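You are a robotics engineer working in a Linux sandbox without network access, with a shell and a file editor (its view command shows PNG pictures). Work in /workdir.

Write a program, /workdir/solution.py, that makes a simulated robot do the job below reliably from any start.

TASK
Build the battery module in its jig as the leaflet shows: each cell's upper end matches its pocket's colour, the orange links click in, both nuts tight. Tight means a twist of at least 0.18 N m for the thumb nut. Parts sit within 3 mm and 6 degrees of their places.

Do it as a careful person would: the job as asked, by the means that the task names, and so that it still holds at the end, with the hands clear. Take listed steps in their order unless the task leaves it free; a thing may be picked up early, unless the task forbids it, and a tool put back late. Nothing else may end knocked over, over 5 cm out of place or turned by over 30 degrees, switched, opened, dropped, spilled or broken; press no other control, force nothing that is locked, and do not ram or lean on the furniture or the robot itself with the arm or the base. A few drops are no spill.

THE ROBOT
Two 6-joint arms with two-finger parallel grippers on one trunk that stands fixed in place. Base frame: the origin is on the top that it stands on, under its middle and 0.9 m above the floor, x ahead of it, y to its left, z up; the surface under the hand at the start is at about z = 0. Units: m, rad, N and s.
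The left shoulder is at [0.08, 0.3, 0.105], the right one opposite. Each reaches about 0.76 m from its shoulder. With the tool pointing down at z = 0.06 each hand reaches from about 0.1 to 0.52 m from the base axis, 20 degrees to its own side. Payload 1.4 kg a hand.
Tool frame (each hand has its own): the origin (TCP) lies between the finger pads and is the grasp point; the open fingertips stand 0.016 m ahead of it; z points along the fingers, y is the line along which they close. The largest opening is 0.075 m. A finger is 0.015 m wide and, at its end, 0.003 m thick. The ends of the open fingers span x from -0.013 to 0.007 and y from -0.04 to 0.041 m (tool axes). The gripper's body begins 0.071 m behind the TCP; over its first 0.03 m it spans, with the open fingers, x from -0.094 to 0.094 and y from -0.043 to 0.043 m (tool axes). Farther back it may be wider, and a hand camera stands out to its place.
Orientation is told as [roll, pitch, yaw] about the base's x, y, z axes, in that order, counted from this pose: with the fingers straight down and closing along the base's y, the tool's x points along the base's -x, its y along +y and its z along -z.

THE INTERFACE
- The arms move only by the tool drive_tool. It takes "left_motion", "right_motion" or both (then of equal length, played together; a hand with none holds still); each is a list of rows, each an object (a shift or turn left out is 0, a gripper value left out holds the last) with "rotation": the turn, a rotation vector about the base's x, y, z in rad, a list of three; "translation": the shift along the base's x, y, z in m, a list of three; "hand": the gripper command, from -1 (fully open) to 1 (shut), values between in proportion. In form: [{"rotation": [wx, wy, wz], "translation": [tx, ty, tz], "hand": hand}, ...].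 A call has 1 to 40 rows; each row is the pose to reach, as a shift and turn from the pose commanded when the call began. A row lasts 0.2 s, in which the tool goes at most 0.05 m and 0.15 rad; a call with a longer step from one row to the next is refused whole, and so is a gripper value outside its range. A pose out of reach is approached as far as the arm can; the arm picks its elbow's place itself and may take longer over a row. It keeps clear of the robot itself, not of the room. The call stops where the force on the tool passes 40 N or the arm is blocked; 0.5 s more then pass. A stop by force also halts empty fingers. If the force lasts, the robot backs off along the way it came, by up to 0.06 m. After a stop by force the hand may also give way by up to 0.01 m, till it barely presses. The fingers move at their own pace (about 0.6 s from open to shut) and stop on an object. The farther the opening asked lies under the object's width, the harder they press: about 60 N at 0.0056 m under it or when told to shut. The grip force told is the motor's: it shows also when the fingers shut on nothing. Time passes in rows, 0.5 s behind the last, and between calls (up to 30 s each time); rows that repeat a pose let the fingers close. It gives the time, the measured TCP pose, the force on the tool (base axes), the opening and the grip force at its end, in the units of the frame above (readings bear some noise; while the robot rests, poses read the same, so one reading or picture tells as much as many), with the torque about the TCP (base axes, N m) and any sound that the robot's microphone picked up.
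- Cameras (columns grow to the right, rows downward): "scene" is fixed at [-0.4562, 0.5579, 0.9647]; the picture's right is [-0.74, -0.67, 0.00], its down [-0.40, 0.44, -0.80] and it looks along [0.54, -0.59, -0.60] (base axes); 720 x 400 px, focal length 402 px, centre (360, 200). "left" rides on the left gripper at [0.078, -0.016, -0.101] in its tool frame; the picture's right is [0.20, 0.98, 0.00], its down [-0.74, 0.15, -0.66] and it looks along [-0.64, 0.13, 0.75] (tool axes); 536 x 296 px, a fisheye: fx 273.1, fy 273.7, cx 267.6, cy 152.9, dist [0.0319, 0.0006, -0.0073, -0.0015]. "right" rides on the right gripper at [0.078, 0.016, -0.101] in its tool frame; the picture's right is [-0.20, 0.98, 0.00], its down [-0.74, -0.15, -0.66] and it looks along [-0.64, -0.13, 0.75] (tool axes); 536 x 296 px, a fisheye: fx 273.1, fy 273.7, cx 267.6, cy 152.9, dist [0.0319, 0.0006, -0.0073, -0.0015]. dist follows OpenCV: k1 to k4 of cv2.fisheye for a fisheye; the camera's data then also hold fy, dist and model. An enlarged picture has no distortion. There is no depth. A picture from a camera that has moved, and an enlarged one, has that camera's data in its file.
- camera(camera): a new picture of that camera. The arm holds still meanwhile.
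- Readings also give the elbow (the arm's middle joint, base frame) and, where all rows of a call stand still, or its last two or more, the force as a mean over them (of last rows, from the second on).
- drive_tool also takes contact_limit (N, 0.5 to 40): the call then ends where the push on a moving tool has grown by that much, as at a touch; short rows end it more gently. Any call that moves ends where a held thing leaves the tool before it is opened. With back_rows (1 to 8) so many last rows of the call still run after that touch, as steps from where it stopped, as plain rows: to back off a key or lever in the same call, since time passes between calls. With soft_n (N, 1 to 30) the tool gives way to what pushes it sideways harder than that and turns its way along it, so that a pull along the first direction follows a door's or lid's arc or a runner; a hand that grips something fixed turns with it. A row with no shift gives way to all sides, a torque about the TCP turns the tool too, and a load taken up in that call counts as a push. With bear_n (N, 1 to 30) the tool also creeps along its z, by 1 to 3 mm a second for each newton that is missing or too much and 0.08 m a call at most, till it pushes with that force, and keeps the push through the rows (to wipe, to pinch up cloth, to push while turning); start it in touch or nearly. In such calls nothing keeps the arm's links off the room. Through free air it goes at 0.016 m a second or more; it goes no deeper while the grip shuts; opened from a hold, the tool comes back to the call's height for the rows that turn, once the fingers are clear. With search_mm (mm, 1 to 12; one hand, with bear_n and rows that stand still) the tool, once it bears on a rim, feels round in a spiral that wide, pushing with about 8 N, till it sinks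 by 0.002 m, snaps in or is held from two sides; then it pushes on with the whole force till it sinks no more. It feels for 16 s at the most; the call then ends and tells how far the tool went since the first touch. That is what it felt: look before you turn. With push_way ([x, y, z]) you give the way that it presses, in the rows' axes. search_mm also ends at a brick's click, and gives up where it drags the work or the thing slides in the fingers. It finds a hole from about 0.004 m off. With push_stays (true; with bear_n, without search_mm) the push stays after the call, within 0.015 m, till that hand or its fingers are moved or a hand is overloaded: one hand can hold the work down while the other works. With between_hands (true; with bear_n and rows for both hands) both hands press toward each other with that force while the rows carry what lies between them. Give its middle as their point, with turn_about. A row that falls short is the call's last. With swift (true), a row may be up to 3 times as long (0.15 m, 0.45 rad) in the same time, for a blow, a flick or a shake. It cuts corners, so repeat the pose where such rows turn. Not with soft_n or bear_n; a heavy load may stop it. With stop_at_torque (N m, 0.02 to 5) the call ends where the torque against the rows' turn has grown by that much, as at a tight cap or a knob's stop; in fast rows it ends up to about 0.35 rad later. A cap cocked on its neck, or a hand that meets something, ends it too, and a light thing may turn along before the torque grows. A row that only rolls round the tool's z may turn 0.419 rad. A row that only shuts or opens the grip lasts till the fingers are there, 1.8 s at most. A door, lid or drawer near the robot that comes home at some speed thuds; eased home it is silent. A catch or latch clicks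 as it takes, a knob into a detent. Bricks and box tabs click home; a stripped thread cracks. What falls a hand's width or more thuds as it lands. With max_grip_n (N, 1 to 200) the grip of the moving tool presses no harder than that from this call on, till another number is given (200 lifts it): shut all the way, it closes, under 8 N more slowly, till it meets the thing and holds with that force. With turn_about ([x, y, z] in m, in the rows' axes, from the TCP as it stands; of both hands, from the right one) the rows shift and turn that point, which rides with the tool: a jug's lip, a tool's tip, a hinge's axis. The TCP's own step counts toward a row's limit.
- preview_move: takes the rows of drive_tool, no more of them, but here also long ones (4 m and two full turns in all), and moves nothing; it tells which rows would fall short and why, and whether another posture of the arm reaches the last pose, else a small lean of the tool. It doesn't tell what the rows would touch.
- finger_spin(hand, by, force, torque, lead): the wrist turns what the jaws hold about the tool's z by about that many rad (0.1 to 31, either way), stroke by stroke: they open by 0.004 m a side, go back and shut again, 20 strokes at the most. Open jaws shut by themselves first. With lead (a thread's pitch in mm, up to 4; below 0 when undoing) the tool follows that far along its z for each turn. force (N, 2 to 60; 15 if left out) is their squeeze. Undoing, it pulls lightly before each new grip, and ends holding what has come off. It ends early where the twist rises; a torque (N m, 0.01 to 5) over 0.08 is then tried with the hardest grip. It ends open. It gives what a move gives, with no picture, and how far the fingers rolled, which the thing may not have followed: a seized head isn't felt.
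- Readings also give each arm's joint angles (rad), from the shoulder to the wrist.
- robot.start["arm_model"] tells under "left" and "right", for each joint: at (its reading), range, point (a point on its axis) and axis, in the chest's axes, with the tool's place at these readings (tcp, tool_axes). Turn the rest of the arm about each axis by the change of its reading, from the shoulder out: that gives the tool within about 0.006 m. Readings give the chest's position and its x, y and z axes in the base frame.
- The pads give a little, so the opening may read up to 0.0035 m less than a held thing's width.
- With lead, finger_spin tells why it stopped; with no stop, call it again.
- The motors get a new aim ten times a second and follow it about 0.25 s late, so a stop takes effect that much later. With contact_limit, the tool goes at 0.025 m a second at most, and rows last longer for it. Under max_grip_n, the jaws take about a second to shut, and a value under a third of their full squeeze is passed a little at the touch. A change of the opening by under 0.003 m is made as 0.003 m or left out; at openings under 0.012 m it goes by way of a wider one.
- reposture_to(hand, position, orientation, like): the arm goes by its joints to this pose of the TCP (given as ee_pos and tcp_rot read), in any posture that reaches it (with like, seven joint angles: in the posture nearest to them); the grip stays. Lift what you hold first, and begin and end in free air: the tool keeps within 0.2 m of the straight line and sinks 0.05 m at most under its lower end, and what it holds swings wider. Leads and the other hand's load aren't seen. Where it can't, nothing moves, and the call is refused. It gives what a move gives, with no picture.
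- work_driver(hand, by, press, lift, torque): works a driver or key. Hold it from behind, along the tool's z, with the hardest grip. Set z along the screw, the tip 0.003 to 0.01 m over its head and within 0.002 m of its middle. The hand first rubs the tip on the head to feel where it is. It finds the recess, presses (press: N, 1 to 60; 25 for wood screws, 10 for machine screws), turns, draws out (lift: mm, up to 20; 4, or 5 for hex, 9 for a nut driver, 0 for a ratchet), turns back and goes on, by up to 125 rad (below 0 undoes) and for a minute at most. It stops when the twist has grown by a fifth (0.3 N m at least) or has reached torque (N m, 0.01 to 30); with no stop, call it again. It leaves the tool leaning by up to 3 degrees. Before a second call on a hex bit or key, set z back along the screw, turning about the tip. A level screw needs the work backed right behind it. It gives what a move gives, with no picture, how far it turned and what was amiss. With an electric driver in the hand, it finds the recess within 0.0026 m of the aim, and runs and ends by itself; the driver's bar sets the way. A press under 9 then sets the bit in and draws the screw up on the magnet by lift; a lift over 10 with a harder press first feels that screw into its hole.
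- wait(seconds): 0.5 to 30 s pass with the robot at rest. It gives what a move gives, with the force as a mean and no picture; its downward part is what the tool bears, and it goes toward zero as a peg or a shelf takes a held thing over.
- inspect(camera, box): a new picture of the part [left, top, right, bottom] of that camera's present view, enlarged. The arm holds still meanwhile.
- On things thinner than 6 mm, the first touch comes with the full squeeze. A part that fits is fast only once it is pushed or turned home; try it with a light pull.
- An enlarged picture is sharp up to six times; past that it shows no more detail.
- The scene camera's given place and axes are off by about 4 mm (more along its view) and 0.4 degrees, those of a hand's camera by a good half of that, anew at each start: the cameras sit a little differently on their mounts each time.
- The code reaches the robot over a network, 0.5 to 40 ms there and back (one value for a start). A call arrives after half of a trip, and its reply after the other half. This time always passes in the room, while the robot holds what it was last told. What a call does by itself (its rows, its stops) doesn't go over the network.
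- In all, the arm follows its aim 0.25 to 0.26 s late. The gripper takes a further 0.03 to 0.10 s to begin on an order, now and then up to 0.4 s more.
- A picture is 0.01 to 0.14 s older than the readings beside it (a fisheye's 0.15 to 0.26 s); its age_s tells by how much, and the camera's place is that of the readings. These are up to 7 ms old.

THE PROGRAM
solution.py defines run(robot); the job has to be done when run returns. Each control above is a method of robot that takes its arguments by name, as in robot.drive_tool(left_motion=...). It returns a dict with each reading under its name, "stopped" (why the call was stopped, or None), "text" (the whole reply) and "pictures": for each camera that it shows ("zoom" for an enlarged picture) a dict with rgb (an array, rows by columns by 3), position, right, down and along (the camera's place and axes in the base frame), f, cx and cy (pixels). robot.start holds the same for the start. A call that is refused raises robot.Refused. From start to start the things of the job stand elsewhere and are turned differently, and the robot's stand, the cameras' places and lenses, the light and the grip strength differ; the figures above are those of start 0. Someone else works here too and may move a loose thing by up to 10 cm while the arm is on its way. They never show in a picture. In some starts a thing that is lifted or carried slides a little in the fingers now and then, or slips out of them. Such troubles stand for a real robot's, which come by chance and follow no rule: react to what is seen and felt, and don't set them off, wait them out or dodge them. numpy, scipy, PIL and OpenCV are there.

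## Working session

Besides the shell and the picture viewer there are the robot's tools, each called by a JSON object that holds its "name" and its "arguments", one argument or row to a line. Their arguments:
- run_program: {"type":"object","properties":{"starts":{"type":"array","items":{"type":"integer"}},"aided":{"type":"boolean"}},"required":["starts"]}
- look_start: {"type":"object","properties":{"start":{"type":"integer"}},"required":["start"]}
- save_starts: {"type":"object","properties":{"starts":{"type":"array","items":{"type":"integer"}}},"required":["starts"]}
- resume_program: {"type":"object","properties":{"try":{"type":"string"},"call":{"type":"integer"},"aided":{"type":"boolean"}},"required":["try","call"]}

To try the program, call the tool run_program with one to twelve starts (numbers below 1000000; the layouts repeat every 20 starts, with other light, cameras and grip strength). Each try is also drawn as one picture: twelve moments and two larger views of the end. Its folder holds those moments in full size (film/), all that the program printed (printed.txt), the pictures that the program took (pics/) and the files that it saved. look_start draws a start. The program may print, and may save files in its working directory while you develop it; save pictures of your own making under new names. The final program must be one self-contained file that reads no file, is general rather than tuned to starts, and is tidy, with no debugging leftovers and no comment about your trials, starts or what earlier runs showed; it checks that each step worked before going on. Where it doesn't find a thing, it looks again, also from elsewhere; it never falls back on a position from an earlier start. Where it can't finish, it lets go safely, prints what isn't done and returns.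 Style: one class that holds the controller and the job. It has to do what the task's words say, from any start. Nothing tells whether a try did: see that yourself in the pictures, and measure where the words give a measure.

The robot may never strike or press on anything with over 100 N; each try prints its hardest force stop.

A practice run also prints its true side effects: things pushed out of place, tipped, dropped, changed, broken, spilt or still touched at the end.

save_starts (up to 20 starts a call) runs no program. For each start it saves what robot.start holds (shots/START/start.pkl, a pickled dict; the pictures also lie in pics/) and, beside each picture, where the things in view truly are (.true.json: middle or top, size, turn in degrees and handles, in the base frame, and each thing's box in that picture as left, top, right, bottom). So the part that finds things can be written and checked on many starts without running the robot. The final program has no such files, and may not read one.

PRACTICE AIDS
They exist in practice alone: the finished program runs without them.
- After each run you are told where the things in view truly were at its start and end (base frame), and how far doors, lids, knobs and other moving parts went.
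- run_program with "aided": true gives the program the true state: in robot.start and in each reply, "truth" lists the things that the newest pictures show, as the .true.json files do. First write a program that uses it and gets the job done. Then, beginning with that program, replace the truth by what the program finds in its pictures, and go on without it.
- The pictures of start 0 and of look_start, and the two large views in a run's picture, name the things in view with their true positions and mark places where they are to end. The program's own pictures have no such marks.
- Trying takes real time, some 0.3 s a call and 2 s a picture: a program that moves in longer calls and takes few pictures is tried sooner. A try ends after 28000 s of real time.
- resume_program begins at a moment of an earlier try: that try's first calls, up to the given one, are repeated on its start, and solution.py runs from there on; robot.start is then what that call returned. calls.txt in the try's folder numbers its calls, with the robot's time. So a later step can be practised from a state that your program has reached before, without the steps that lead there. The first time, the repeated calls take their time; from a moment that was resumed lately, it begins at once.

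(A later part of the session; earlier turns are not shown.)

```bash
cd /workdir/src; cat job.py
```

```text
    # ---- Finding things ----

    def viewpoint(self, hand, xy, yaw, ahead, height=TRAVEL):
        """The pose from which the camera has this place so far ahead of it."""
        camera = self.arms[hand].mount[:2, 3]
        return pose([*xy, height], yaw) @ pose(-camera - [ahead, 0])

    def inward_yaw(self, hand):
        """The yaw at which a hand's camera looks toward the other hand's side."""
        return -self.arms[hand].side * np.pi / 2

    def park(self, hand):
        self.travel(hand, pose([250, self.arms[hand].side * 300, TRAVEL], self.inward_yaw(hand) / 2))

    def prepare(self):
        """Calibrates the cameras, finds the module base, and calibrates both arms on it."""
        for hand in HANDS:
            self.move(hand, at_height(self.hand_pose(hand), TRAVEL), WIDEST)
            for x in (250, 200, 300):
                self.move(hand, pose([x, self.arms[hand].side * 300, TRAVEL]))
                if self.calibrate_mount(hand, self.look(hand)):
                    break
            else:
                raise RuntimeError(f"the {hand} camera does not show its fingers")
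        for hand, place in ((hand, [x, self.arms[hand].side * y, TRAVEL])
                            for x in (260, 320, 200) for hand in HANDS for y in (200, 120, 40, 280, 360)):
            self.move(hand, pose(place))
            self.base = find_base(self.look(hand))
            if self.base is not None:
                break
            if abs(place[1]) == 360:
                self.park(hand)
        else:
            raise RuntimeError("the module base was not found")
        self.main, self.helper = HANDS if self.base[1, 3] > 0 else HANDS[::-1]
        self.sight_base(self.main, [(0, 70), (0.45, 110), (-0.45, 60), (-1, 60), (-1.2, 150), (-0.7, 170)])
        self.sight_base(self.helper, [(-1, 220), (-1.2, 215), (-0.85, 200), (-1.1, 190), (-0.75, 225)])

    def sight_base(self, hand, stands):
        """Calibrates an arm from several stands, each a yaw in quarter turns and a distance."""
        for quarters, ahead in stands:
            self.move(hand, self.viewpoint(hand, self.base[:2, 3], -quarters * self.inward_yaw(hand), ahead))
            view = self.look(hand, apply(self.base, np.vstack([rod_points(xy, 15, POST_TOP, 35) for xy in STUDS])))
            base = find_base(view, self.base)
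            if base is not None:
                self.calibrate_arm(hand, view, base)
        self.park(hand)
        if len(self.arms[hand].sightings) < 2:
            raise RuntimeError(f"the {hand} camera does not see the module base well enough")

    def on_module(self, placed):
        x, y, _ = apply(inverse(self.base), placed[:3, 3])
        return abs(x) < 42 and abs(y) < 108

    def notice(self, view, kinds):
        """Enters the loose parts of these kinds that a picture shows, and gives them."""
        seen = []
        for kind in kinds:
            for placed in find_parts(view, kind):
                if not self.on_module(placed) and distance(placed, view.camera) < 220:
                    known = [part for part in self.loose if part.kind is kind and distance(part.pose, placed) < 14]
                    part = known[0] if known else SimpleNamespace(kind=kind)
                    part.pose = placed
                    self.loose += [] if known else [part]
                    seen.append(part)
        return seen

    def lying(self, kind):
        return [part for part in self.loose if part.kind is kind]

    def missing(self):
        return [kind for kind, count in KIT
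                if len(self.lying(kind)) + sum(part.kind is kind for part in self.fitted) < count]

    def survey(self, enough):
        """Looks over the bench, stand by stand, until enough is found."""
        for stands in ([(270, 330, 0), (360, 330, 1), (340, 130, 1)], [(260, 40, 0), (280, 200, 0), (330, 260, 0.5)],
                       [(210, 150, 0), (210, 380, 0), (300, 440, 0.5), (370, 230, 1), (340, 40, 0.7), (280, 250, 1)]):
            for hand in (self.main, self.helper):
                if enough() or self.arms[hand].held:
                    continue
                for x, y, quarters in stands:
                    self.travel(hand, pose([x, self.arms[hand].side * y, TRAVEL], quarters * self.inward_yaw(hand)), WIDEST)
                    self.notice(self.look(hand), KINDS)
                    if enough():
                        break
                self.park(hand)
        return enough()

    # ---- Planning ----

    def obstacles(self, skip=None):
        """Points on the upper edges of all that is known to stand on the bench."""
        points = [rim_of(part.kind, part.pose) for part in self.loose + self.fitted if part is not skip]
        module = [oblong_edge(48, 114, POCKET_RIM, RED)[:, :3]]
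        module += [round_edge(xy, z, radius, RED)[:, :3] for xy in STUDS for z, radius in ((POST_TOP, 9), (STUD_TOP, 3))]
        return np.vstack(points + [apply(self.base, np.vstack(module))])

    def clearance(self, points, frame, span, opening):
        """The least gap between these points and a hand that comes down open and shuts on a span."""
        x, y, z = apply(inverse(frame), points).T
        front, outer = (np.interp(z, FINGER[:, 0], FINGER[:, column]) for column in (1, 3))
        body = z > 64
        off_x = np.maximum(np.where(body, -110, FINGER_BACK) - x, x - np.where(body, 94, front))
        off_y = np.maximum(np.where(body, -99, span / 2) - np.abs(y), np.abs(y) - np.maximum(43 * body, opening / 2 + outer))
        return np.max([off_x, off_y, -FINGER_TIP - z], axis=0).min()

    def plan_grip(self, hand, kind, placed, opening, skip=None):
        """The hand's pose for holding a part that stands here, clear of its neighbours, or None."""
        points, options = self.obstacles(skip), []
        for turn in np.arange(24) * 15 * DEG if kind.round else (-np.pi / 2, np.pi / 2):
            frame = upright(placed @ pose([0, 0, kind.grip], turn))
            room = self.clearance(points, frame, kind.span, opening)
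            options.append((min(room, 5) - abs(yaw_of(frame) - self.inward_yaw(hand)), frame))
        for _, frame in sorted(options, key=lambda option: -option[0]):
            if self.reaches(hand, frame) and self.reaches(hand, raised(frame, 30), 3 * DEG):
                return frame
        return None

    def overhead(self, hand, frame):
        """The highest pose above this one, up to the travel height, in which the hand hardly leans."""
        for height in np.arange(TRAVEL, frame[2, 3] + 45, -12):
            if self.reaches(hand, at_height(frame, height), 4 * DEG):
                return at_height(frame, height)
        return raised(frame, 45)

    # ---- Taking and holding ----

    def track(self, hand, part):
        """Looks whether a loose part is still about where it was, and sharpens its pose."""
        found = fit(self.look(hand), part.kind.look, part.pose, LYING)
        if found.share > 0.5:
            part.pose = found.pose
        return found.share > 0.5

    def take(self, hand, part):
        """Takes a loose part. False if it is no longer there or did not come along."""
        kind, opening = part.kind, min(WIDEST, part.kind.span + 14)
        frame = self.plan_grip(hand, kind, part.pose, opening, part)
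        self.travel(hand, self.overhead(hand, frame), WIDEST)
        seen = self.notice(self.look(hand), KINDS)
        if not any(other is part for other in seen) and not self.track(hand, part):
            return self.forget(part)
        relative = inverse(upright(part.pose)) @ self.plan_grip(hand, kind, part.pose, opening, part)
        for height in (kind.size[2] - kind.grip + FINGER_TIP + 8, 0):
            self.move(hand, raised(upright(part.pose) @ relative, height), opening, 15)
            self.settle(hand, raised(upright(part.pose) @ relative, height), 1.2, 2)
            if not self.track(hand, part):
                self.move(hand, self.overhead(hand, frame))
                return self.forget(part)
        self.settle(hand, upright(part.pose) @ relative, 0.8, 3)
        self.grip(hand, 0, max_grip_n=GRIP_FORCE)
        frame = self.hand_pose(hand)
        if abs(self.width(hand) - kind.span) > 5:
            self.grip(hand, opening)
            self.move(hand, self.overhead(hand, frame))
            return False
        self.forget(part)
        relative = inverse(frame) @ part.pose
        relative[1, 3] = 0
        if kind.round:
            relative = relative @ pose(yaw=-yaw_of(relative))
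        self.arms[hand].held = SimpleNamespace(kind=kind, relative=relative, turn=0)
        self.move(hand, raised(upright(frame), 30), stride=10)
        return self.holding(hand)

    def forget(self, part):
        self.loose = [other for other in self.loose if other is not part]
        return False

    def holding(self, hand):
        """Whether the part is still between the fingers."""
        arm = self.arms[hand]
        if arm.held and self.width(hand) < arm.held.kind.span - 6:
            arm.held = None
        return arm.held is not None

    def gauge(self, hand, view):
        """Measures how the held part sits in the fingers. False if it does not show there."""
        held = self.arms[hand].held
        freedom = (2, 2, 1.5, 3 * DEG, 3 * DEG, 0.01 if held.kind.round else 2 * DEG)
        best = fit(view, held.kind.held_look, view.hand @ held.relative, freedom)
        if best.share < 0.7:
            other = max((fit(view, held.kind.held_look, view.hand @ pose([0, 0, z], pitch=pitch * DEG) @ held.relative, freedom)
                         for z in (0, -6, -12) for pitch in (-14, -7, 0, 7, 14)), key=lambda found: found.count)
            best = other if other.count > 1.25 * best.count else best
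        if best.share > 0.45:
            held.relative = inverse(view.hand) @ best.pose
        return best.share > 0.45

    def release(self, hand, rise=30):
        """Lets go of the held part and lifts the fingers off it."""
        arm = self.arms[hand]
        self.grip(hand, arm.held.kind.span + 7)
        arm.held = None
        self.move(hand, raised(self.hand_pose(hand), rise), stride=10)

    def free_spot(self, kind):
        """A free place on the mat where both hands can take a part of this kind."""
        points, opening, side = self.obstacles(), min(WIDEST, kind.span + 14), self.arms[self.main].side
        points, spots = points[np.linalg.norm(points[:, :2] - [290, 0], axis=1) < 260], []
        for x, y, yaw in itertools.product(range(240, 331, 10), range(-80, 21, 10), (0, -0.35, -0.7, -1.05)):
            spot = pose([x, side * y, MAT], side * yaw)
            room = (np.abs(apply(inverse(spot), points)[:, :2]) - kind.size[:2] / 2).max(1).min()
            for hand in HANDS:
                frame = spot @ pose([0, 0, kind.grip], self.inward_yaw(hand))
                room = min(room, self.clearance(points, frame, kind.span, opening))
            stretch = max(np.linalg.norm(spot[:2, 3] - arm.pivots[0, :2]) for arm in self.arms.values())
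            spots.append((min(room, 15) - max(stretch - 375, 0) / 5 + yaw, spot))
        for _, spot in sorted(spots, key=lambda option: -option[0]):
            if all(self.plan_grip(hand, kind, spot, opening) is not None for hand in HANDS):
                return spot
        raise RuntimeError("there is no free place between the hands")

    def carrying(self, hand, placed):
        """The hand's pose that brings the held part to this place."""
        held = self.arms[hand].held
        return upright(placed) @ pose(yaw=held.turn) @ inverse(held.relative)

    def held_pose(self, hand):
        return self.hand_pose(hand) @ self.arms[hand].held.relative

    def set_down(self, hand):
        """Sets the held part down on the mat, where both hands reach it."""
        held = self.arms[hand].held
        held.turn = self.inward_yaw(hand) * held.kind.round
        for _ in range(5):
            spot = self.free_spot(held.kind)
            self.travel(hand, self.carrying(hand, raised(spot, 45)))
            if not self.holding(hand):
                return
            self.notice(without(self.look(hand), rim_of(held.kind, self.held_pose(hand))), KINDS)
            if distance(spot, self.free_spot(held.kind)) < 1:
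                self.move(hand, self.carrying(hand, raised(spot, 15)))
                self.move(hand, self.carrying(hand, raised(spot, -4)), stride=5)
                if not self.holding(hand):
                    return
                if self.held_pose(hand)[2, 3] < MAT + 4:
                    self.loose.append(SimpleNamespace(kind=held.kind, pose=at_height(upright(self.held_pose(hand)), MAT)))
                    return self.release(hand)
        raise RuntimeError(f"the {held.kind.name} cannot be set down")

    def relay(self, part):
        """The helper brings a part within the main hand's reach."""
        self.park(self.main)
        if self.take(self.helper, part):
            self.set_down(self.helper)
        self.park(self.helper)

    def fetch(self, kind):
        """Gets a part of this kind into the main hand."""
        for _ in range(10):
            if not self.lying(kind) and not self.survey(lambda: self.lying(kind)):
                break
            part = min(self.lying(kind), key=lambda part: distance(part.pose, self.base))
            if self.plan_grip(self.main, kind, part.pose, kind.span, part) is None:
                self.relay(part)
            elif self.take(self.main, part):
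                return
        raise RuntimeError(f"no {kind.name} could be taken")

    # ---- Building ----

    def refine_base(self, view):
        """Sharpens the module's pose from what shows of the base, or of the topmost plate on it."""
        look, level, above = base_look, 0, self.fitted
        for i, part in enumerate(self.fitted):
            if part.kind in PLATES:
                look, level, above = part.kind.look, part.seat[2, 3], self.fitted[i + 1:]
        bodies = [apply(self.base, rod_points(xy, max(POST_TOP, self.stack_height() if level else 0), STUD_TOP, 3)) for xy in STUDS]
        for part in above:
            points = rim_of(part.kind, part.seat)
            bodies.append(apply(self.base, np.maximum(points, [-np.inf, -np.inf, POCKET_RIM])))
        held = self.arms[self.main].held
        bodies += [rim_of(held.kind, view.hand @ held.relative)] if held else []
        found = fit(without(view, *bodies), look, raised(self.base, level), (3, 3, 1.5, 0.3 * DEG, 0.3 * DEG, 1 * DEG), (8, 5, 3, 2))
        if found.count > 25 and found.share > 0.5:
            self.base = raised(found.pose, -level)
        return found.count > 25 and found.share > 0.5

    def stack_height(self):
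        return max(part.seat[2, 3] + part.kind.face for part in self.fitted if part.kind in PLATES)

    def seat_held(self, seat):
        """Lets go of the held part, which now counts as built in."""
        part = SimpleNamespace(kind=self.arms[self.main].held.kind, seat=seat, pose=self.base @ seat)
        self.release(self.main)
        self.fitted.append(part)
        return True

    def align(self, seat, height, tolerance):
        """Brings the held part over its seat, by sight. False if it was lost."""
        hand = self.main
        for _ in range(4):
            self.move(hand, self.carrying(hand, raised(self.base @ seat, height)), stride=15)
            self.settle(hand, self.carrying(hand, raised(self.base @ seat, height)), tolerance, 3)
            if not self.holding(hand):
                return False
            view = self.look(hand)
            if not self.gauge(hand, view):
                raise RuntimeError(f"the held {self.arms[hand].held.kind.name} does not show in the picture")
            if self.arms[hand].held.kind not in PLATES:
                self.refine_base(view)
            goal = self.carrying(hand, raised(self.base @ seat, height))
            if np.linalg.norm(gap(view.hand, goal)[:3]) < 4 and self.settle(hand, goal, tolerance):
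                return True
        raise RuntimeError(f"the held {self.arms[hand].held.kind.name} cannot be brought over its place")

    def insert_cell(self, seat):
        """Puts the held cell into a pocket. False if it was lost on the way."""
        hand = self.main
        held = self.arms[hand].held
        held.turn = yaw_of(self.plan_grip(hand, held.kind, self.base @ seat, held.kind.span + 7)) - yaw_of(self.base)
        self.travel(hand, self.carrying(hand, raised(self.base @ seat, CELL + 12)))
        if not self.align(seat, CELL + 12, 1.5):
            return False
        for offset in SEARCH[:8]:
            if not self.align(seat @ pose(offset[:2]), 19, 0.9):
                return False
            self.move(hand, self.carrying(hand, raised(self.base @ seat @ pose(offset[:2]), -1.5)), stride=5)
            if self.holding(hand) and (self.held_pose(hand) - self.base @ seat)[2, 3] < 4:
                return self.seat_held(seat)
        raise RuntimeError("a cell does not go into its pocket")

    def insert_link(self, seat):
        """Sets the held link on its two cells and presses it in. False if it was lost or did not click."""
        hand = self.main
        self.travel(hand, self.carrying(hand, raised(self.base @ seat, 30)))
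        if not self.align(seat, 6, 0.7):
            return False
        self.move(hand, self.carrying(hand, raised(self.base @ seat, -3)), stride=3)
        if not self.holding(hand):
            return False
        self.release(hand)
        link = SimpleNamespace(kind=LINK, seat=seat, pose=self.base @ seat)
        if self.track(hand, link) and distance(link.pose, self.base @ seat) < 2.5 and self.press_link(link):
            self.fitted.append(link)
            return True
        self.loose.append(link)
        return False

    def press_link(self, link):
        """Presses a link's middle with the shut fingertips, harder and harder, till it is heard to snap in."""
        hand, snaps = self.main, self.snaps
        touch = upright(raised(link.pose, LINK.size[2] + FINGER_TIP))
        self.move(hand, raised(touch, 25), 0)
        self.move(hand, raised(touch, 5), stride=10)
        self.settle(hand, raised(touch, 5), 1.2, 3)
        self.move(hand, touch, stride=3)
        for force in (12, 20, 25, 30):
            if self.snaps == snaps:
                self.bear(hand, force, 6)
        for _ in range(3):
            if self.snaps == snaps and not self.readings["stopped"]:
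                self.drive(hand, [np.r_[0, 0, -depth, 0, 0, 0] for depth in (1, 2, 3, 4, 4)])
        self.move(hand, raised(touch, 35), stride=10)
        return self.snaps > snaps

    def study_module(self):
        """With the hand still empty, sights the module from where a plate will hide it."""
        hand = self.main
        stand = upright(self.base) @ pose([0, 0, STUD_TOP + 24], self.inward_yaw(hand))
        self.travel(hand, stand, WIDEST)
        self.move(hand, stand)
        self.settle(hand, stand, 1.5, 2)
        if not self.refine_base(self.look(hand)):
            raise RuntimeError("the module does not show as it should")

    def stud_depth(self):
        """How far the higher end of the held plate has come down over its stud."""
        ends = apply(inverse(upright(self.base)) @ self.held_pose(self.main), np.c_[STUDS, [0, 0]])
        return STUD_TOP - ends[:, 2].max()

    def thread_plate(self, seat):
        """Lowers the held plate over both studs to its seat. False if it was lost on the way."""
        hand = self.main
        tips = pose([0, 0, STUD_TOP])
        self.travel(hand, self.carrying(hand, raised(self.base @ tips, 12)))
        if not self.align(tips, 12, 2):
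            return False
        for offset in SEARCH:
            aimed = tips @ pose(offset[:2], offset[2])
            if not self.align(aimed, 3, 0.6):
                return False
            self.move(hand, self.carrying(hand, raised(self.base @ aimed, -7)), stride=2)
            if not self.holding(hand) or not self.gauge(hand, self.look(hand)):
                return False
            if self.stud_depth() > 3:
                self.move(hand, self.carrying(hand, raised(self.base @ seat, 12)), stride=6)
                self.move(hand, self.carrying(hand, raised(self.base @ seat, -4)), stride=3)
                if self.holding(hand) and self.gauge(hand, self.look(hand)) and self.stud_depth() > STUD_TOP - seat[2, 3] - 3:
                    return self.seat_held(seat)
        raise RuntimeError(f"the {self.arms[hand].held.kind.name} does not go over the studs")

    def build_in(self, kind, seat, insert):
        for _ in range(4):
            if kind in PLATES:
                self.study_module()
            self.fetch(kind)
            if insert(seat):
                return
        raise RuntimeError(f"the {kind.name} slips out of the fingers")

    def fit_cells(self):
        for index in (0, 2, 4, 6, 8, 1, 3, 5, 7, 9):
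            self.build_in((RED_CELL, BLUE_CELL)[index % 2], pose([*POCKETS[index], POCKET_FLOOR]), self.insert_cell)
```

```bash
cd /workdir/src; cat devtail.py x2.py x3.py; cat ../dev/lg.sh ../dev/show.py; ls .. 
```

```text
import pickle, time, traceback, os
np.set_printoptions(precision=2, suppress=True, linewidth=170)
class Dev(ModuleBuilder):
    def __init__(s, robot):
        s.log=[]; s.moves=[]; s.tag=''; s.f=open('dev.txt','w'); s.ncall=0
        class Wrap:
            start=robot.start; Refused=robot.Refused
            def __getattr__(w,name):
                fn=getattr(robot,name)
                def call(**k):
                    r=fn(**k); s.ncall+=1
                    if r.get('truth') is not None and name=='inspect': s.truth=r['truth']
                    return r
                return call
        s.truth=None
        super().__init__(Wrap())
    def say(s,*a): print(f'[{s.ncall} t{s.readings["clock"]:.0f} p{len(s.log)}]',*a,file=s.f,flush=True)
    def new_view(s,hand,picture):
        v=super().new_view(hand,picture)
        n=len(s.log); s.log.append(n); os.makedirs('v',exist_ok=True)
        pickle.dump(dict(h=hand,jpg=cv2.imencode('.png',picture['rgb'])[1],focal=v.focal,centre=v.centre,camera=v.camera,hand=v.hand,hidden=np.packbits(v.hidden),tag=s.tag,truth=s.truth,base=s.base,call=s.ncall,
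            read={k:x for k,x in s.readings.items() if k not in('pictures','arm_model','truth')}),open(f'v/{n}.pkl','wb'))
        return v
    def drive(s,hand,changes,opening=None,**o):
        ok=super().drive(hand,changes,opening,**o); r=s.readings
        s.moves.append((hand,s.tag,s.arms[hand].aim.copy(),s.read_pose(hand),s.read_joints(hand),r[hand+'_wrist_force'],r['stopped'],o))
        T=s.hand_pose(hand); e=gap(s.read_pose(hand),s.arms[hand].aim)
        extra=[l for l in r['text'].split('\n') if any(w in l for w in('reach','heard','click','thud','crack','short','left the','ank'))]
        s.say('   ',hand[0],len(changes),T[:3,3].round(1),(Rotation.from_matrix(T[:3,:3]).as_euler('xyz')/DEG).round(1),'slack',e[:3].round(1),(e[3:]/DEG).round(1),'F',r[hand+'_wrist_force'],'w',round(s.width(hand),1),r[hand+'_grasp_force'],o or '',r['stopped'] or '',extra or '')
        return ok
    def checkpoint(s,name):
        def enc(p): return None if p is None else dict(vars(p),kind=p.kind.name)
        st=dict(arms={h:dict(vars(a),held=enc(a.held)) for h,a in s.arms.items()},base=s.base,loose=[enc(p) for p in s.loose],fitted=[enc(p) for p in s.fitted],ncall=s.ncall,
                rest={k:v for k,v in vars(s).items() if k in('main','helper','taught')})
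        pickle.dump(st,open(f'ck_{name}.pkl','wb'));s.say('CHECKPOINT',name)
    def restore(s,path):
        st=pickle.load(open(path,'rb'));K={k.name:k for k,_ in KIT}
        def dec(p): return None if p is None else SimpleNamespace(**dict(p,kind=K[p['kind']]))
        s.arms={h:SimpleNamespace(**{'adrift':False,**a,'held':dec(a['held'])}) for h,a in st['arms'].items()};s.base=st['base'];s.loose=[dec(p) for p in st['loose']];s.fitted=[dec(p) for p in st['fitted']];s.ncall=st['ncall'];vars(s).update(st['rest'])
        for a in s.arms.values():
            if a.limits[2,0]<.5: a.limits=a.limits+[.02,-.02];a.limits[2,0]=STRAIGHTEST_ELBOW
    def new_arm(s,hand):
        return None if RESUME else super().new_arm(hand)
    def calibrate_arm(s,h,v,T):
        super().calibrate_arm(h,v,T);a=s.arms[h];r=s.last_misses[:-12].reshape(-1,6)*[1,1,.7,.25,.25,.6]
        s.say('cal',h,a.offsets/DEG,a.shift,s.base[:2,3],'rms',np.sqrt((r**2).mean(0)))
    def notice(s,v,kinds):
        seen=super().notice(v,kinds);s.say('noticed',' '.join(f'{p.kind.name.split()[0][:3]}({p.pose[0,3]:.0f},{p.pose[1,3]:.0f},{p.pose[2,3]-MAT:.0f})' for p in seen));return seen
def _wrap(name):
    def w(s,*a,**k):
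        old=s.tag;s.tag=name;s.say('>>',name,*[getattr(getattr(x,'kind',x),'name',x) for x in a if not callable(x) and not isinstance(x,np.ndarray)])
        r=getattr(ModuleBuilder,name)(s,*a,**k);s.say('<<',name,r if isinstance(r,(bool,np.bool_)) else '');s.tag=old;return r
    setattr(Dev,name,w)
for _n in 'prepare survey take insert_cell relay thread_plate insert_link start_nut tighten_nut set_down press_link study_module'.split():
    if hasattr(ModuleBuilder,_n):_wrap(_n)
_fit=fit;DEV=[None]
def fit(view,look,guess,freedom,*a):
    r=_fit(view,look,guess,freedom,*a);import sys
    who=sys._getframe(1).f_code.co_name
    if who=='<genexpr>':who=sys._getframe(2).f_code.co_name
    if DEV[0] and who not in('find_parts','calibrate_mount'):
        d=gap(guess,r.pose);DEV[0].say('  fit',who,r.count,round(r.share,2),'d',d[:3].round(1),(d[3:]/DEG).round(1));DEV[0].fits.append((len(DEV[0].log)-1,who,apply(r.pose,look(apply(inverse(r.pose),view.camera[:3,3]))[:,:3]).astype(np.float32)))
    return r
RESUME=None
def devrun(robot,steps):
    b=Dev(robot);b.fits=[];DEV[0]=b;t=time.process_time()
    if RESUME:b.restore('/workdir/runs/'+RESUME)
    try:steps(b)
    except Exception:print(traceback.format_exc()[-700:]);b.say(traceback.format_exc())
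    pickle.dump((b.fits,b.moves),open('fits.pkl','wb'));print('cpu',round(time.process_time()-t),'pics',len(b.log))
U=np.array([1,1,1,DEG,DEG,DEG])
def tr(b,tag,*ws):
    for t in (b.truth or []):
        if any(w in t['name'] for w in ws) and 0.03<t['centre'][1]<.22 and t['centre'][0]<.31: b.say('TRUTH',tag,t['name'],t['centre'],t['yaw'],t['tilt'],t['foot_top_z'])
def run(robot):
    def steps(b):
        b.prepare();b.survey(lambda:not b.missing());print('missing',[k.name for k in b.missing()],len(b.loose));b.checkpoint('survey')
        b.fit_cells();b.checkpoint('cells')
    devrun(robot,steps)
RESUME='014_start2/ck_link-28.pkl'
def run(robot):
    def steps(b):
        b.press_link(SimpleNamespace(pose=raised(b.base,LINK_SEAT)))
        for y in(28,56):
            b.build_in(LINK,pose([0,y,LINK_SEAT]),b.insert_link);b.checkpoint(f'link{y}')
        b.build_in(BOARD,pose([0,0,HOLDER_TOP]),b.thread_plate);b.checkpoint('board')
        b.build_in(LID,pose([0,0,HOLDER_TOP]),b.thread_plate);b.checkpoint('lid')
        b.study_module();tr(b,'end','o','link')
    devrun(robot,steps)
#!/bin/bash
# lg.sh RUN [sed-range]  : compact log
sed -n "${2:-1,\$}p" /workdir/runs/$1*/dev.txt | grep -v "fit gauge [0-9]* 0\.[0-4]" | sed -E 's/slack \[[^]]*\] \[[^]]*\] //; s/ +/ /g; s/\[ /[/g; s/ \]/]/g' | cut -c1-${3:-200}
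exec(open('/workdir/dev/off.py').read())
a=sys.argv;ns=[n for x in a[4:] for n in(range(int(x.split('-')[0]),int(x.split('-')[-1])+1))]
show(a[1],ns,int(a[2]),float(a[3]))
__pycache__
dev
lay.py
mont.py
pics
runs
shots
solution.py
src
start0
```

```bash
cd /workdir; ls runs; dev/lg.sh 016 1,140 220; cat dev/off.py
```

```text
002_start1
003_start0
004_start0
005_start1
005_start10
005_start12
005_start2
005_start3
005_start4
005_start5
005_start6
005_start7
005_start9
006_start4
006_start6
007_start2
008_start2
009_start2
010_start2
011_start2
012_start2
013_start2
014_start2
015_start2
016_start2
[547 t682 p0] >> press_link namespace(pose=array([[1. , 0. , 0. , 240.75],
 [-0. , 1. , 0. , 128.02],
 [-0. , -0. , 1. , 84.06],
 [0. , 0. , 0. , 1.]]))
[548 t686 p0] l 16 [241.3 127.4 119.6] [-0. -0.2 -0.2] F [0.8, -1.6, 1.0] w 0.0 22.8 
[549 t687 p0] l 3 [240.5 127.8 111.] [-0.8 -0.9 -0.1] F [0.9, -1.1, 7.6] w 0.0 22.0 ['heard: snap']
[550 t688 p0] l 2 [240.4 127.6 111.1] [0.1 0.5 -0.1] F [-1.1, 1.2, 1.4] w 0.0 22.6 
[551 t689 p0] l 2 [240.2 129. 113.1] [0.5 0.6 0.] F [-1.1, 0.7, -1.1] w 0.0 21.9 
[552 t690 p0] l 2 [241.6 128.9 116.4] [0.2 0.2 -0.] F [3.2, -4.1, 1.4] w 0.0 23.1 
[553 t691 p0] l 4 [240.8 128.3 110.5] [-0.9 -1. -0.2] F [2.7, 0.0, 12.1] w 0.0 22.7 
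[554 t693 p0] l 6 [239.6 128.4 129.4] [-0.1 -0. -0.1] F [-0.6, 1.0, -1.3] w 0.0 22.4 
[554 t693 p0] << press_link True
[554 t693 p0] >> relay link
[555 t694 p0] l 3 [239.8 128.8 134.4] [-0.2 -0. -0.1] F [-0.5, 0.6, -1.0] w 0.0 22.4 
[556 t697 p0] l 10 [249.9 299.3 150.3] [-0. 0.1 -45.] F [0.4, 0.3, 0.9] w 0.0 22.4 
[557 t698 p0] l 3 [249.6 299.7 167.9] [0.2 -0.1 -45.] F [-0.4, -1.0, -0.9] w 0.0 22.1 
[558 t699 p0] l 3 [249.4 300.2 168.1] [0.1 -0.1 -45.] F [-1.1, -0.3, -0.2] w 0.0 22.5 
[558 t699 p0] >> take right link
[559 t701 p0] r 9 [271.8 -247.7 168.6] [0. 0. 90.] F [1.0, -0.2, 1.4] w 75.0 0.1 
[560 t701 p1] noticed lin(273,-247,-0) lin(273,-285,-0) lid(369,-215,-2) thu(211,-185,-0)
[561 t704 p1] r 11 [273.2 -247.4 48.8] [-0.1 -0. 90.3] F [0.3, 1.0, 1.2] w 66.1 0.0 
[562 t704 p2] fit track 66 0.82 d [0.2 1.3 -1.1] [-0. 0. -0.4]
[563 t706 p2] r 4 [273.1 -245.8 33.4] [-0.4 -0.1 89.9] F [-0.4, -1.3, 0.5] w 66.1 0.1 
[564 t706 p3] fit track 64 0.8 d [-0.3 1.1 -0.1] [-0. -0. 0.2]
[565 t707 p3] r 2 [272.5 -245. 30.] [0.4 0.2 89.7] F [-0.5, -1.1, -0.8] w 66.1 0.0 
[566 t708 p3] r 2 [273.5 -244.1 31.3] [0.3 0. 89.7] F [0.0, -0.2, -0.8] w 66.1 0.1 
[567 t709 p3] r 2 [273.4 -244.4 31.8] [0.2 -0.1 89.7] F [0.2, 0.9, 0.3] w 51.2 26.0 {'max_grip_n': 30} 
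[568 t711 p3] r 6 [272.9 -244.1 61.1] [0.4 -0. 89.7] F [-0.9, 0.5, -0.2] w 51.2 26.4 
[568 t711 p3] << take True
[568 t711 p3] >> set_down right
[569 t712 p3] r 3 [271.8 -244.2 68.2] [0.6 0.1 89.7] F [0.1, -1.3, -1.5] w 51.2 26.9 
[570 t715 p3] r 11 [240.7 -70.5 103.9] [0.4 -0.3 29.7] F [-1.0, -2.0, -0.4] w 51.2 26.8 
[571 t715 p4] noticed thu(208,-183,-0) thu(208,-135,-0)
[572 t717 p4] r 4 [241.2 -69.9 49.4] [0.4 -0.4 29.5] F [0.1, 0.9, 0.7] w 51.2 26.2 
[573 t719 p4] r 6 [241.4 -68.5 32.3] [0.4 -0.5 29.6] F [1.2, 0.9, 2.0] w 51.2 26.9 
[574 t720 p4] r 2 [241.3 -68.8 31.3] [0.4 -0.3 29.7] F [-1.1, 0.1, 0.7] w 59.2 0.0 
[575 t722 p4] r 6 [240.7 -69.4 58.9] [0.1 0.1 29.6] F [-0.4, -0.2, -0.3] w 59.2 0.0 
[575 t722 p4] << set_down 
[576 t723 p4] r 4 [240.1 -70.4 95.8] [0. 0.6 29.6] F [-0.7, -1.0, -0.9] w 59.2 0.0 
[577 t726 p4] r 13 [248.2 -297.8 167.8] [-0.3 0.1 44.9] F [0.8, -0.3, 0.6] w 59.2 0.1 
[577 t726 p4] << relay 
[577 t726 p4] >> take left link
[578 t730 p4] l 18 [241.4 -68.6 145.3] [1.3 -0.4 -150.] F [-0.6, 1.0, -1.7] w 75.0 0.0 
[579 t730 p5] noticed red(228,-111,0) lin(239,-73,1) thu(207,-139,0)
[580 t737 p5] l 30 [238.5 -71.6 46.8] [-0.1 0.2 29.3] F [0.2, -2.9, 1.2] w 66.0 0.1 
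[581 t738 p5] l 2 [239.4 -73.2 52.5] [-0.2 0.2 29.5] F [-0.2, 1.0, -1.0] w 66.0 0.1 
[582 t739 p5] l 2 [239.3 -72.8 48.9] [-0.1 -0.3 29.9] F [0.4, -0.1, 0.1] w 66.0 0.0 
[583 t739 p6] fit track 67 0.84 d [0.1 0.9 -0.] [-0. 0. 0.4]
[584 t740 p6] l 3 [238.5 -71. 34.2] [-0.2 0.1 30.] F [0.7, -0.9, 0.7] w 66.0 0.0 
[585 t741 p6] l 2 [238.5 -71.3 34.4] [-0.3 0.1 29.9] F [-0.6, 1.2, -0.9] w 66.0 0.1 
[586 t741 p7] fit track 71 0.89 d [1. 0.5 0.1] [-0. -0. 0.2]
[587 t742 p7] l 2 [240.6 -72.9 35.] [-0.1 -0.2 30.2] F [2.7, -3.8, 0.6] w 66.0 0.1 
[588 t743 p7] l 2 [240.5 -71.6 34.] [0.2 -0.2 30.3] F [1.2, -0.2, -0.4] w 66.0 0.1 
[589 t745 p7] l 2 [240.6 -71.7 33.9] [0.1 -0.2 30.2] F [0.0, 0.0, -0.1] w 51.2 27.8 {'max_grip_n': 30} 
[590 t746 p7] l 6 [240.2 -69.8 59.5] [0.4 0.1 30.1] F [0.3, 0.3, -1.7] w 51.2 28.5 
[590 t746 p7] << take True
[590 t746 p7] >> insert_link
[591 t748 p7] l 5 [239.9 -69.8 126.7] [0. 0.1 30.] F [-1.3, 1.0, -0.6] w 51.2 28.5 
[592 t751 p7] l 12 [242.4 155.1 160.5] [0. 0.1 89.2] F [-0.2, -0.3, -0.9] w 51.2 28.2 
[593 t753 p7] l 6 [240. 158.1 110.9] [0.3 0.4 90.1] F [0.5, -0.7, -0.4] w 51.2 27.9 
[594 t754 p7] l 2 [240.3 157.1 111.1] [0.4 0.4 89.8] F [-0.6, 0.5, -0.8] w 51.2 28.0 
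[595 t754 p7] l 2 [241. 157.2 110.3] [0.6 0.3 89.9] F [-1.4, -0.1, -2.0] w 51.2 27.9 
[596 t754 p8] fit gauge 50 0.85 d [-0.1 0.3 0.2] [-0.6 0.2 0.4]
[596 t754 p8] fit refine_base 51 0.88 d [0.9 -0.3 0.1] [0.1 -0. 0.1]
[597 t756 p8] l 2 [242.1 155.8 110.3] [0.3 -0. 89.5] F [-0.4, 1.1, -1.8] w 51.2 27.8 
[598 t757 p8] l 5 [241.8 157. 103.9] [0.2 0.1 89.4] F [0.4, -1.5, 2.1] w 51.2 27.9 
[599 t758 p8] l 2 [241. 157.2 102.9] [0.2 0.1 89.4] F [0.3, -0.5, -0.1] w 59.2 0.0 
[600 t760 p8] l 6 [241.3 159.1 130.4] [0.2 0.2 89.5] F [-0.4, 0.4, -0.4] w 59.2 0.0 
[601 t760 p9] fit track 62 0.78 d [0.5 0.6 -0.7] [-0. -0. -0.8]
[601 t760 p9] >> press_link link
[602 t764 p9] l 16 [241.4 158.4 136.5] [-0.1 0.3 -0.3] F [-0.7, 0.4, -0.4] w 0.0 28.1 
[603 t765 p9] l 4 [241.8 157.5 117.4] [-0.2 0.2 -0.4] F [-0.1, 0.6, -0.7] w 0.0 28.6 
[604 t766 p9] l 4 [240.9 158.2 112.5] [-0.2 0.3 -0.4] F [-0.3, 1.0, -0.1] w 0.0 28.6 
[605 t768 p9] l 6 [241.2 157.8 111.4] [-0.6 -0.2 -0.5] F [2.8, -1.1, 11.5] w 0.0 28.8 {'bear_n': 12} 
[606 t770 p9] l 6 [240.9 157.5 109.6] [-1.1 -0.9 -0.5] F [2.1, 0.6, 18.4] w 0.0 28.8 {'bear_n': 20} ['heard: snap']
[607 t772 p9] l 6 [243.1 155.7 121.8] [-0.4 0.5 -0.6] F [0.2, -0.2, -0.5] w 0.0 28.3 
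[607 t772 p9] << press_link True
[607 t772 p9] << insert_link True
[607 t772 p9] CHECKPOINT link28
[607 t772 p9] >> relay link
[608 t773 p9] l 4 [244. 156.6 129.9] [-0.4 0.5 -0.6] F [-1.5, 0.4, -0.2] w 0.0 28.6 
[609 t775 p9] l 9 [251.5 300.4 145.7] [-0.3 0.3 -44.9] F [0.5, -0.3, 0.3] w 0.0 28.4 
[610 t776 p9] l 3 [251.1 300.3 166.9] [-0.1 0.1 -44.9] F [-1.5, -0.1, -1.5] w 0.0 27.8 
[611 t778 p9] l 3 [250.7 300.1 166.9] [-0.1 0.1 -44.9] F [1.3, 0.0, 0.0] w 0.0 28.5 
[611 t778 p9] >> take right link
[612 t780 p9] r 9 [273.8 -285.3 167.9] [0. 0. 90.] F [0.7, -0.5, -0.4] w 75.0 0.0 
[613 t780 p10] noticed lin(273,-285,0) lid(370,-215,-2)
[614 t783 p10] r 10 [274.4 -285.9 50.9] [-0.1 -0.1 90.3] F [0.6, -0.8, 0.8] w 66.1 0.1 
[615 t784 p10] r 2 [272.6 -285.2 48.1] [0.1 0.1 89.8] F [-0.2, -0.6, 0.4] w 66.1 0.1 
[616 t784 p11] fit track 63 0.79 d [0.5 1.8 -1.2] [-0. 0. -0.2]
[617 t785 p11] r 4 [275.1 -284.2 34.4] [-0.2 -0. 89.8] F [-0.6, -0.1, 0.9] w 66.1 0.0 
[618 t786 p11] r 2 [273. -283.2 31.8] [-0. 0.1 89.8] F [0.6, -0.1, 0.5] w 66.1 0.0 
[619 t786 p12] fit track 65 0.81 d [-0.1 0.4 -0.3] [-0. 0. -0.1]
[620 t788 p12] r 2 [272.5 -283.2 31.] [0.1 0.1 90.] F [0.0, -0.4, -1.3] w 51.2 26.6 {'max_grip_n': 30} 
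[621 t789 p12] r 6 [272.4 -283.9 59.3] [0.3 0.1 90.] F [-1.6, -0.4, -0.2] w 51.2 27.1 
[621 t789 p12] << take True
[621 t789 p12] >> set_down right
[622 t791 p12] r 3 [272.3 -283.7 65.3] [0.6 0.2 90.1] F [0.7, 0.5, -1.2] w 51.2 26.8 
[623 t794 p12] r 12 [299.5 -40. 113.3] [0.1 -0.1 30.3] F [-2.4, -2.0, -0.7] w 51.2 26.8 
[624 t794 p13] noticed 
[625 t796 p13] r 5 [300.2 -39.8 48.8] [0.1 -0.2 30.2] F [0.4, 0.7, 0.2] w 51.2 26.5 
[626 t798 p13] r 7 [301.2 -38.9 31.8] [0.2 -0.3 30.2] F [-0.3, 1.3, 1.2] w 51.2 26.8 
[627 t799 p13] r 2 [300.9 -39.4 31.] [0.1 -0.1 30.2] F [-1.3, 0.4, 0.6] w 59.2 0.1 
[628 t800 p13] r 6 [299.6 -40.1 59.4] [-0.1 0.5 30.2] F [1.2, 0.8, -0.7] w 59.2 0.1 
[628 t800 p13] << set_down 
[629 t802 p13] r 4 [298.7 -40.7 108.8] [-0.1 0.8 30.3] F [-1.0, -0.6, -1.5] w 59.2 0.0 
[630 t805 p13] r 14 [251.6 -298.8 169.4] [-0.3 -0.2 45.] F [0.2, 0.7, 1.9] w 59.2 0.1 
[630 t805 p13] << relay 
[630 t805 p13] >> take left link
[631 t809 p13] l 18 [300.9 -37.5 155.9] [3. 0.1 -149.7] F [-1.0, 1.6, -1.1] w 74.9 0.0 
[632 t809 p14] noticed red(241,-104,1) red(241,-142,0) lin(301,-44,0) thu(208,-139,-0)
[633 t812 p14] l 10 [301.6 -43.9 49.6] [0.2 -0. -150.] F [-0.2, 1.1, 0.4] w 65.9 0.1 
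[634 t812 p15] fit track 74 0.93 d [-1.2 0.4 0.6] [-0. -0. 0.2]
[635 t814 p15] l 4 [300.2 -43.7 36.3] [0.2 -0.1 -150.1] F [1.1, -0.2, 0.6] w 65.9 0.1 
[636 t814 p15] l 2 [299.7 -43.1 33.5] [-0.2 -0.1 -149.6] F [0.7, 0.0, 0.3] w 65.9 0.1 
[637 t814 p16] fit track 66 0.82 d [-0.7 -0.5 0.1] [-0. -0. -0.1]
[638 t815 p16] l 2 [299.2 -44. 32.9] [-0.1 -0.1 -149.9] F [0.7, -0.3, 1.0] w 65.9 0.1 
[639 t816 p16] l 2 [299. -43.6 32.9] [-0.2 -0.1 -149.9] F [0.8, 0.2, -0.6] w 65.9 0.1 
[640 t817 p16] l 2 [297.4 -44. 33.8] [-0.1 0.4 -150.] F [0.8, -0.2, 0.2] w 65.9 0.0 
[641 t819 p16] l 2 [296.9 -43.3 36.] [0.1 0.4 -150.] F [-0.1, 1.3, 0.8] w 51.2 27.7 {'max_grip_n': 30} 
[642 t821 p16] l 6 [296.8 -43.3 62.2] [-0.2 0. -149.9] F [-0.8, 0.0, -0.3] w 51.2 27.5 
[642 t821 p16] << take True
[642 t821 p16] >> insert_link
[643 t822 p16] l 5 [296.6 -44.1 137.6] [0.4 -0. -150.] F [-0.2, 1.3, -0.4] w 51.2 27.8 
[644 t825 p16] l 12 [239.5 181.8 159.8] [-0.3 0.6 -90.4] F [0.2, -1.2, 0.6] w 51.2 27.4 
[645 t827 p16] l 6 [240.4 181.4 113.9] [-0.1 0.3 -90.3] F [-0.2, -1.1, 0.3] w 51.2 28.1 
[646 t828 p16] l 2 [242.2 182.5 112.7] [-0. 0.3 -89.9] F [0.4, 0.0, -0.9] w 51.2 27.8 
[647 t828 p17] fit gauge 50 0.86 d [0.1 0. 0.1] [0.1 -0.5 0.2]
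[647 t828 p17] fit refine_base 49 0.96 d [0.5 0.4 -0.4] [-0. 0. 0.2]
[648 t830 p17] l 6 [242.6 182.7 105.8] [-0.3 0.1 -89.7] F [-1.0, 1.3, 1.7] w 51.2 28.0 
[649 t830 p17] l 2 [242.3 183.1 103.8] [-0.3 0. -89.8] F [-0.3, 0.4, 0.3] w 59.2 0.0 
[650 t832 p17] l 5 [242.4 182.6 132.1] [-0.4 0.2 -89.7] F [-0.4, -0.6, -1.1] w 59.2 0.0 
[651 t832 p18] fit track 59 0.74 d [0.4 -0.4 -0.3] [0. -0. 0.2]
[651 t832 p18] >> press_link link
[652 t836 p18] l 16 [242.7 183. 136.4] [0. -0.1 0.4] F [0.7, -1.8, 0.8] w 0.0 45.5 
[653 t837 p18] l 4 [242.3 183.2 117.9] [0.1 -0.1 0.4] F [0.3, -0.2, 1.1] w 0.0 44.7 
[654 t839 p18] l 5 [242.9 183.7 112.8] [-0. -0.1 0.6] F [0.5, -1.3, 0.0] w 0.0 45.7 
[655 t840 p18] l 6 [242.3 183.2 111.5] [-0.5 -0.6 0.6] F [2.4, -1.4, 11.0] w 0.0 45.5 {'bear_n': 12} 
[656 t842 p18] l 6 [241.5 182.6 110.3] [-1.3 -1.4 0.4] F [0.4, -0.1, 18.1] w 0.0 45.5 {'bear_n': 20} 
[657 t844 p18] l 6 [241.1 183. 108.8] [-1.4 -1.6 0.5] F [1.4, 1.4, 24.5] w 0.0 45.3 {'bear_n': 25} ['heard: snap']
import pickle,sys,time
exec(open('/workdir/src/core.py').read());exec(open('/workdir/src/ctl.py').read())
np.set_printoptions(precision=2,suppress=True,linewidth=170)
def load(s,run='005'):
    L,st=pickle.load(open(f'/workdir/runs/{run}_start{s}/log.pkl','rb'))
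    S=pickle.load(open(f'/workdir/shots/{s}/start.pkl','rb'))
    return ModuleBuilder(SimpleNamespace(start=S)),L
def vw(b,l): b.readings=l['read'];return b.new_view(l['h'],l['pic'])
def draw(view,items=(),sc=1.,mask=False,gam=1):
    im=(255*(np.clip(view.rgb[...,::-1],0,255)/255)**gam).astype(np.uint8)
    if mask:im[view.hidden>0]=im[view.hidden>0]//2+np.uint8([60,0,60])
    im=cv2.resize(im,None,fx=sc,fy=sc,interpolation=cv2.INTER_CUBIC if sc>1 else cv2.INTER_AREA)
    for look,T in items:
        P=look(apply(inverse(T),view.camera[:3,3]))[:,:3] if callable(look) else look
        for u in project(view,apply(T,P)):
            if np.abs(u).max()<3000: cv2.circle(im,tuple(np.round(((u+.5)*sc-.5)*16).astype(int)),12,(0,255,0),-1,cv2.LINE_AA,4)
    return im
def grid(ims,cols,out='/tmp/m.png'):
    ims=list(ims)+[np.zeros_like(ims[0])]*(-len(ims)%cols);cv2.imwrite(out,np.vstack([np.hstack(ims[i:i+cols]) for i in range(0,len(ims),cols)]))
def V(run,n):
    import glob
    d=pickle.load(open(glob.glob(f'/workdir/runs/{run}*')[0]+f'/v/{n}.pkl','rb'));raw=cv2.imdecode(d['jpg'],1)
    v=SimpleNamespace(**d);v.raw=raw;v.rgb=cv2.GaussianBlur(raw.astype(np.float32),(0,0),.7);v.inward=inverse(v.camera);v.hidden=np.unpackbits(d['hidden'])[:raw.shape[0]*raw.shape[1]].reshape(raw.shape[:2]);return v
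def show(run,ns,cols,sc=.7,gam=1,out='/tmp/m.png'):
    ims=[]
    for n in ns:
        v=V(run,n);v.rgb=v.raw;im=draw(v,sc=sc,gam=gam);cv2.putText(im,f'{n} {v.tag}',(3,14),0,.45,(0,255,255),1);ims.append(im)
    grid(ims,cols,out)
def bundle(views,model,par,T0,free,sig=(.5,.5,.4,.1*DEG,.1*DEG,.2*DEG),Ws=(12,8,5,3,2,2),thr=None):
    par=dict(par);n=len(free);x=np.r_[[par[k] for k in free],np.zeros(3+6*len(views))]
    def un(x):
        g=SimpleNamespace(**dict(par,**dict(zip(free,x))));T=T0@pose(x[n:n+2],x[n+2])
        return g,[T@from_twist(x[n+3+6*j:][:6]) for j in range(len(views))]
    for W in Ws:
        g,Ts=un(x);ms=[]
        for v,T in zip(views,Ts):
            eye=apply(inverse(T),v.camera[:3,3]);E=model(g,eye);k=in_sight(v,project(v,apply(T,E[:,:3])));P,q,nn,ok=match_edges(v,E,T,W);ms.append((eye,np.where(k)[0][ok],q[ok],nn[ok]))
        def f(x):
            g,Ts=un(x);r=np.concatenate([((project(v,apply(T,model(g,eye)[i,:3]))-q)*nn).sum(1) for v,T,(eye,i,q,nn) in zip(views,Ts,ms)]);c=W/6
            return np.r_[np.sign(r)*c*np.sqrt(np.log1p((r/c)**2)),(x[n+3:].reshape(-1,6)/sig).ravel()*.5,(x[:n]-[par[k] for k in free])*.02]
        r=least_squares(f,x,x_scale=np.r_[np.ones(n),1,1,.02,np.tile(sig,len(views))],max_nfev=8);x=r.x
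    g,Ts=un(x);print({k:round(float(v),2) for k,v in zip(free,x)},'pos',(T0@pose(x[n:n+2]))[:2,3],'med',np.median(np.abs(r.fun)).round(2))
    return g,Ts
def rect(v,T,hx,hy,z,ppm=4):
    x,y=np.meshgrid(np.arange(hx,-hx,-1/ppm),np.arange(hy,-hy,-1/ppm),indexing='ij');uv=project(v,apply(T,np.stack([x,y,0*x+z],-1))).astype(np.float32)
    return cv2.remap(v.raw[...,::-1].copy(),uv[...,0],uv[...,1],cv2.INTER_CUBIC)
import os; os.system('rm -f /tmp/m.png')
```

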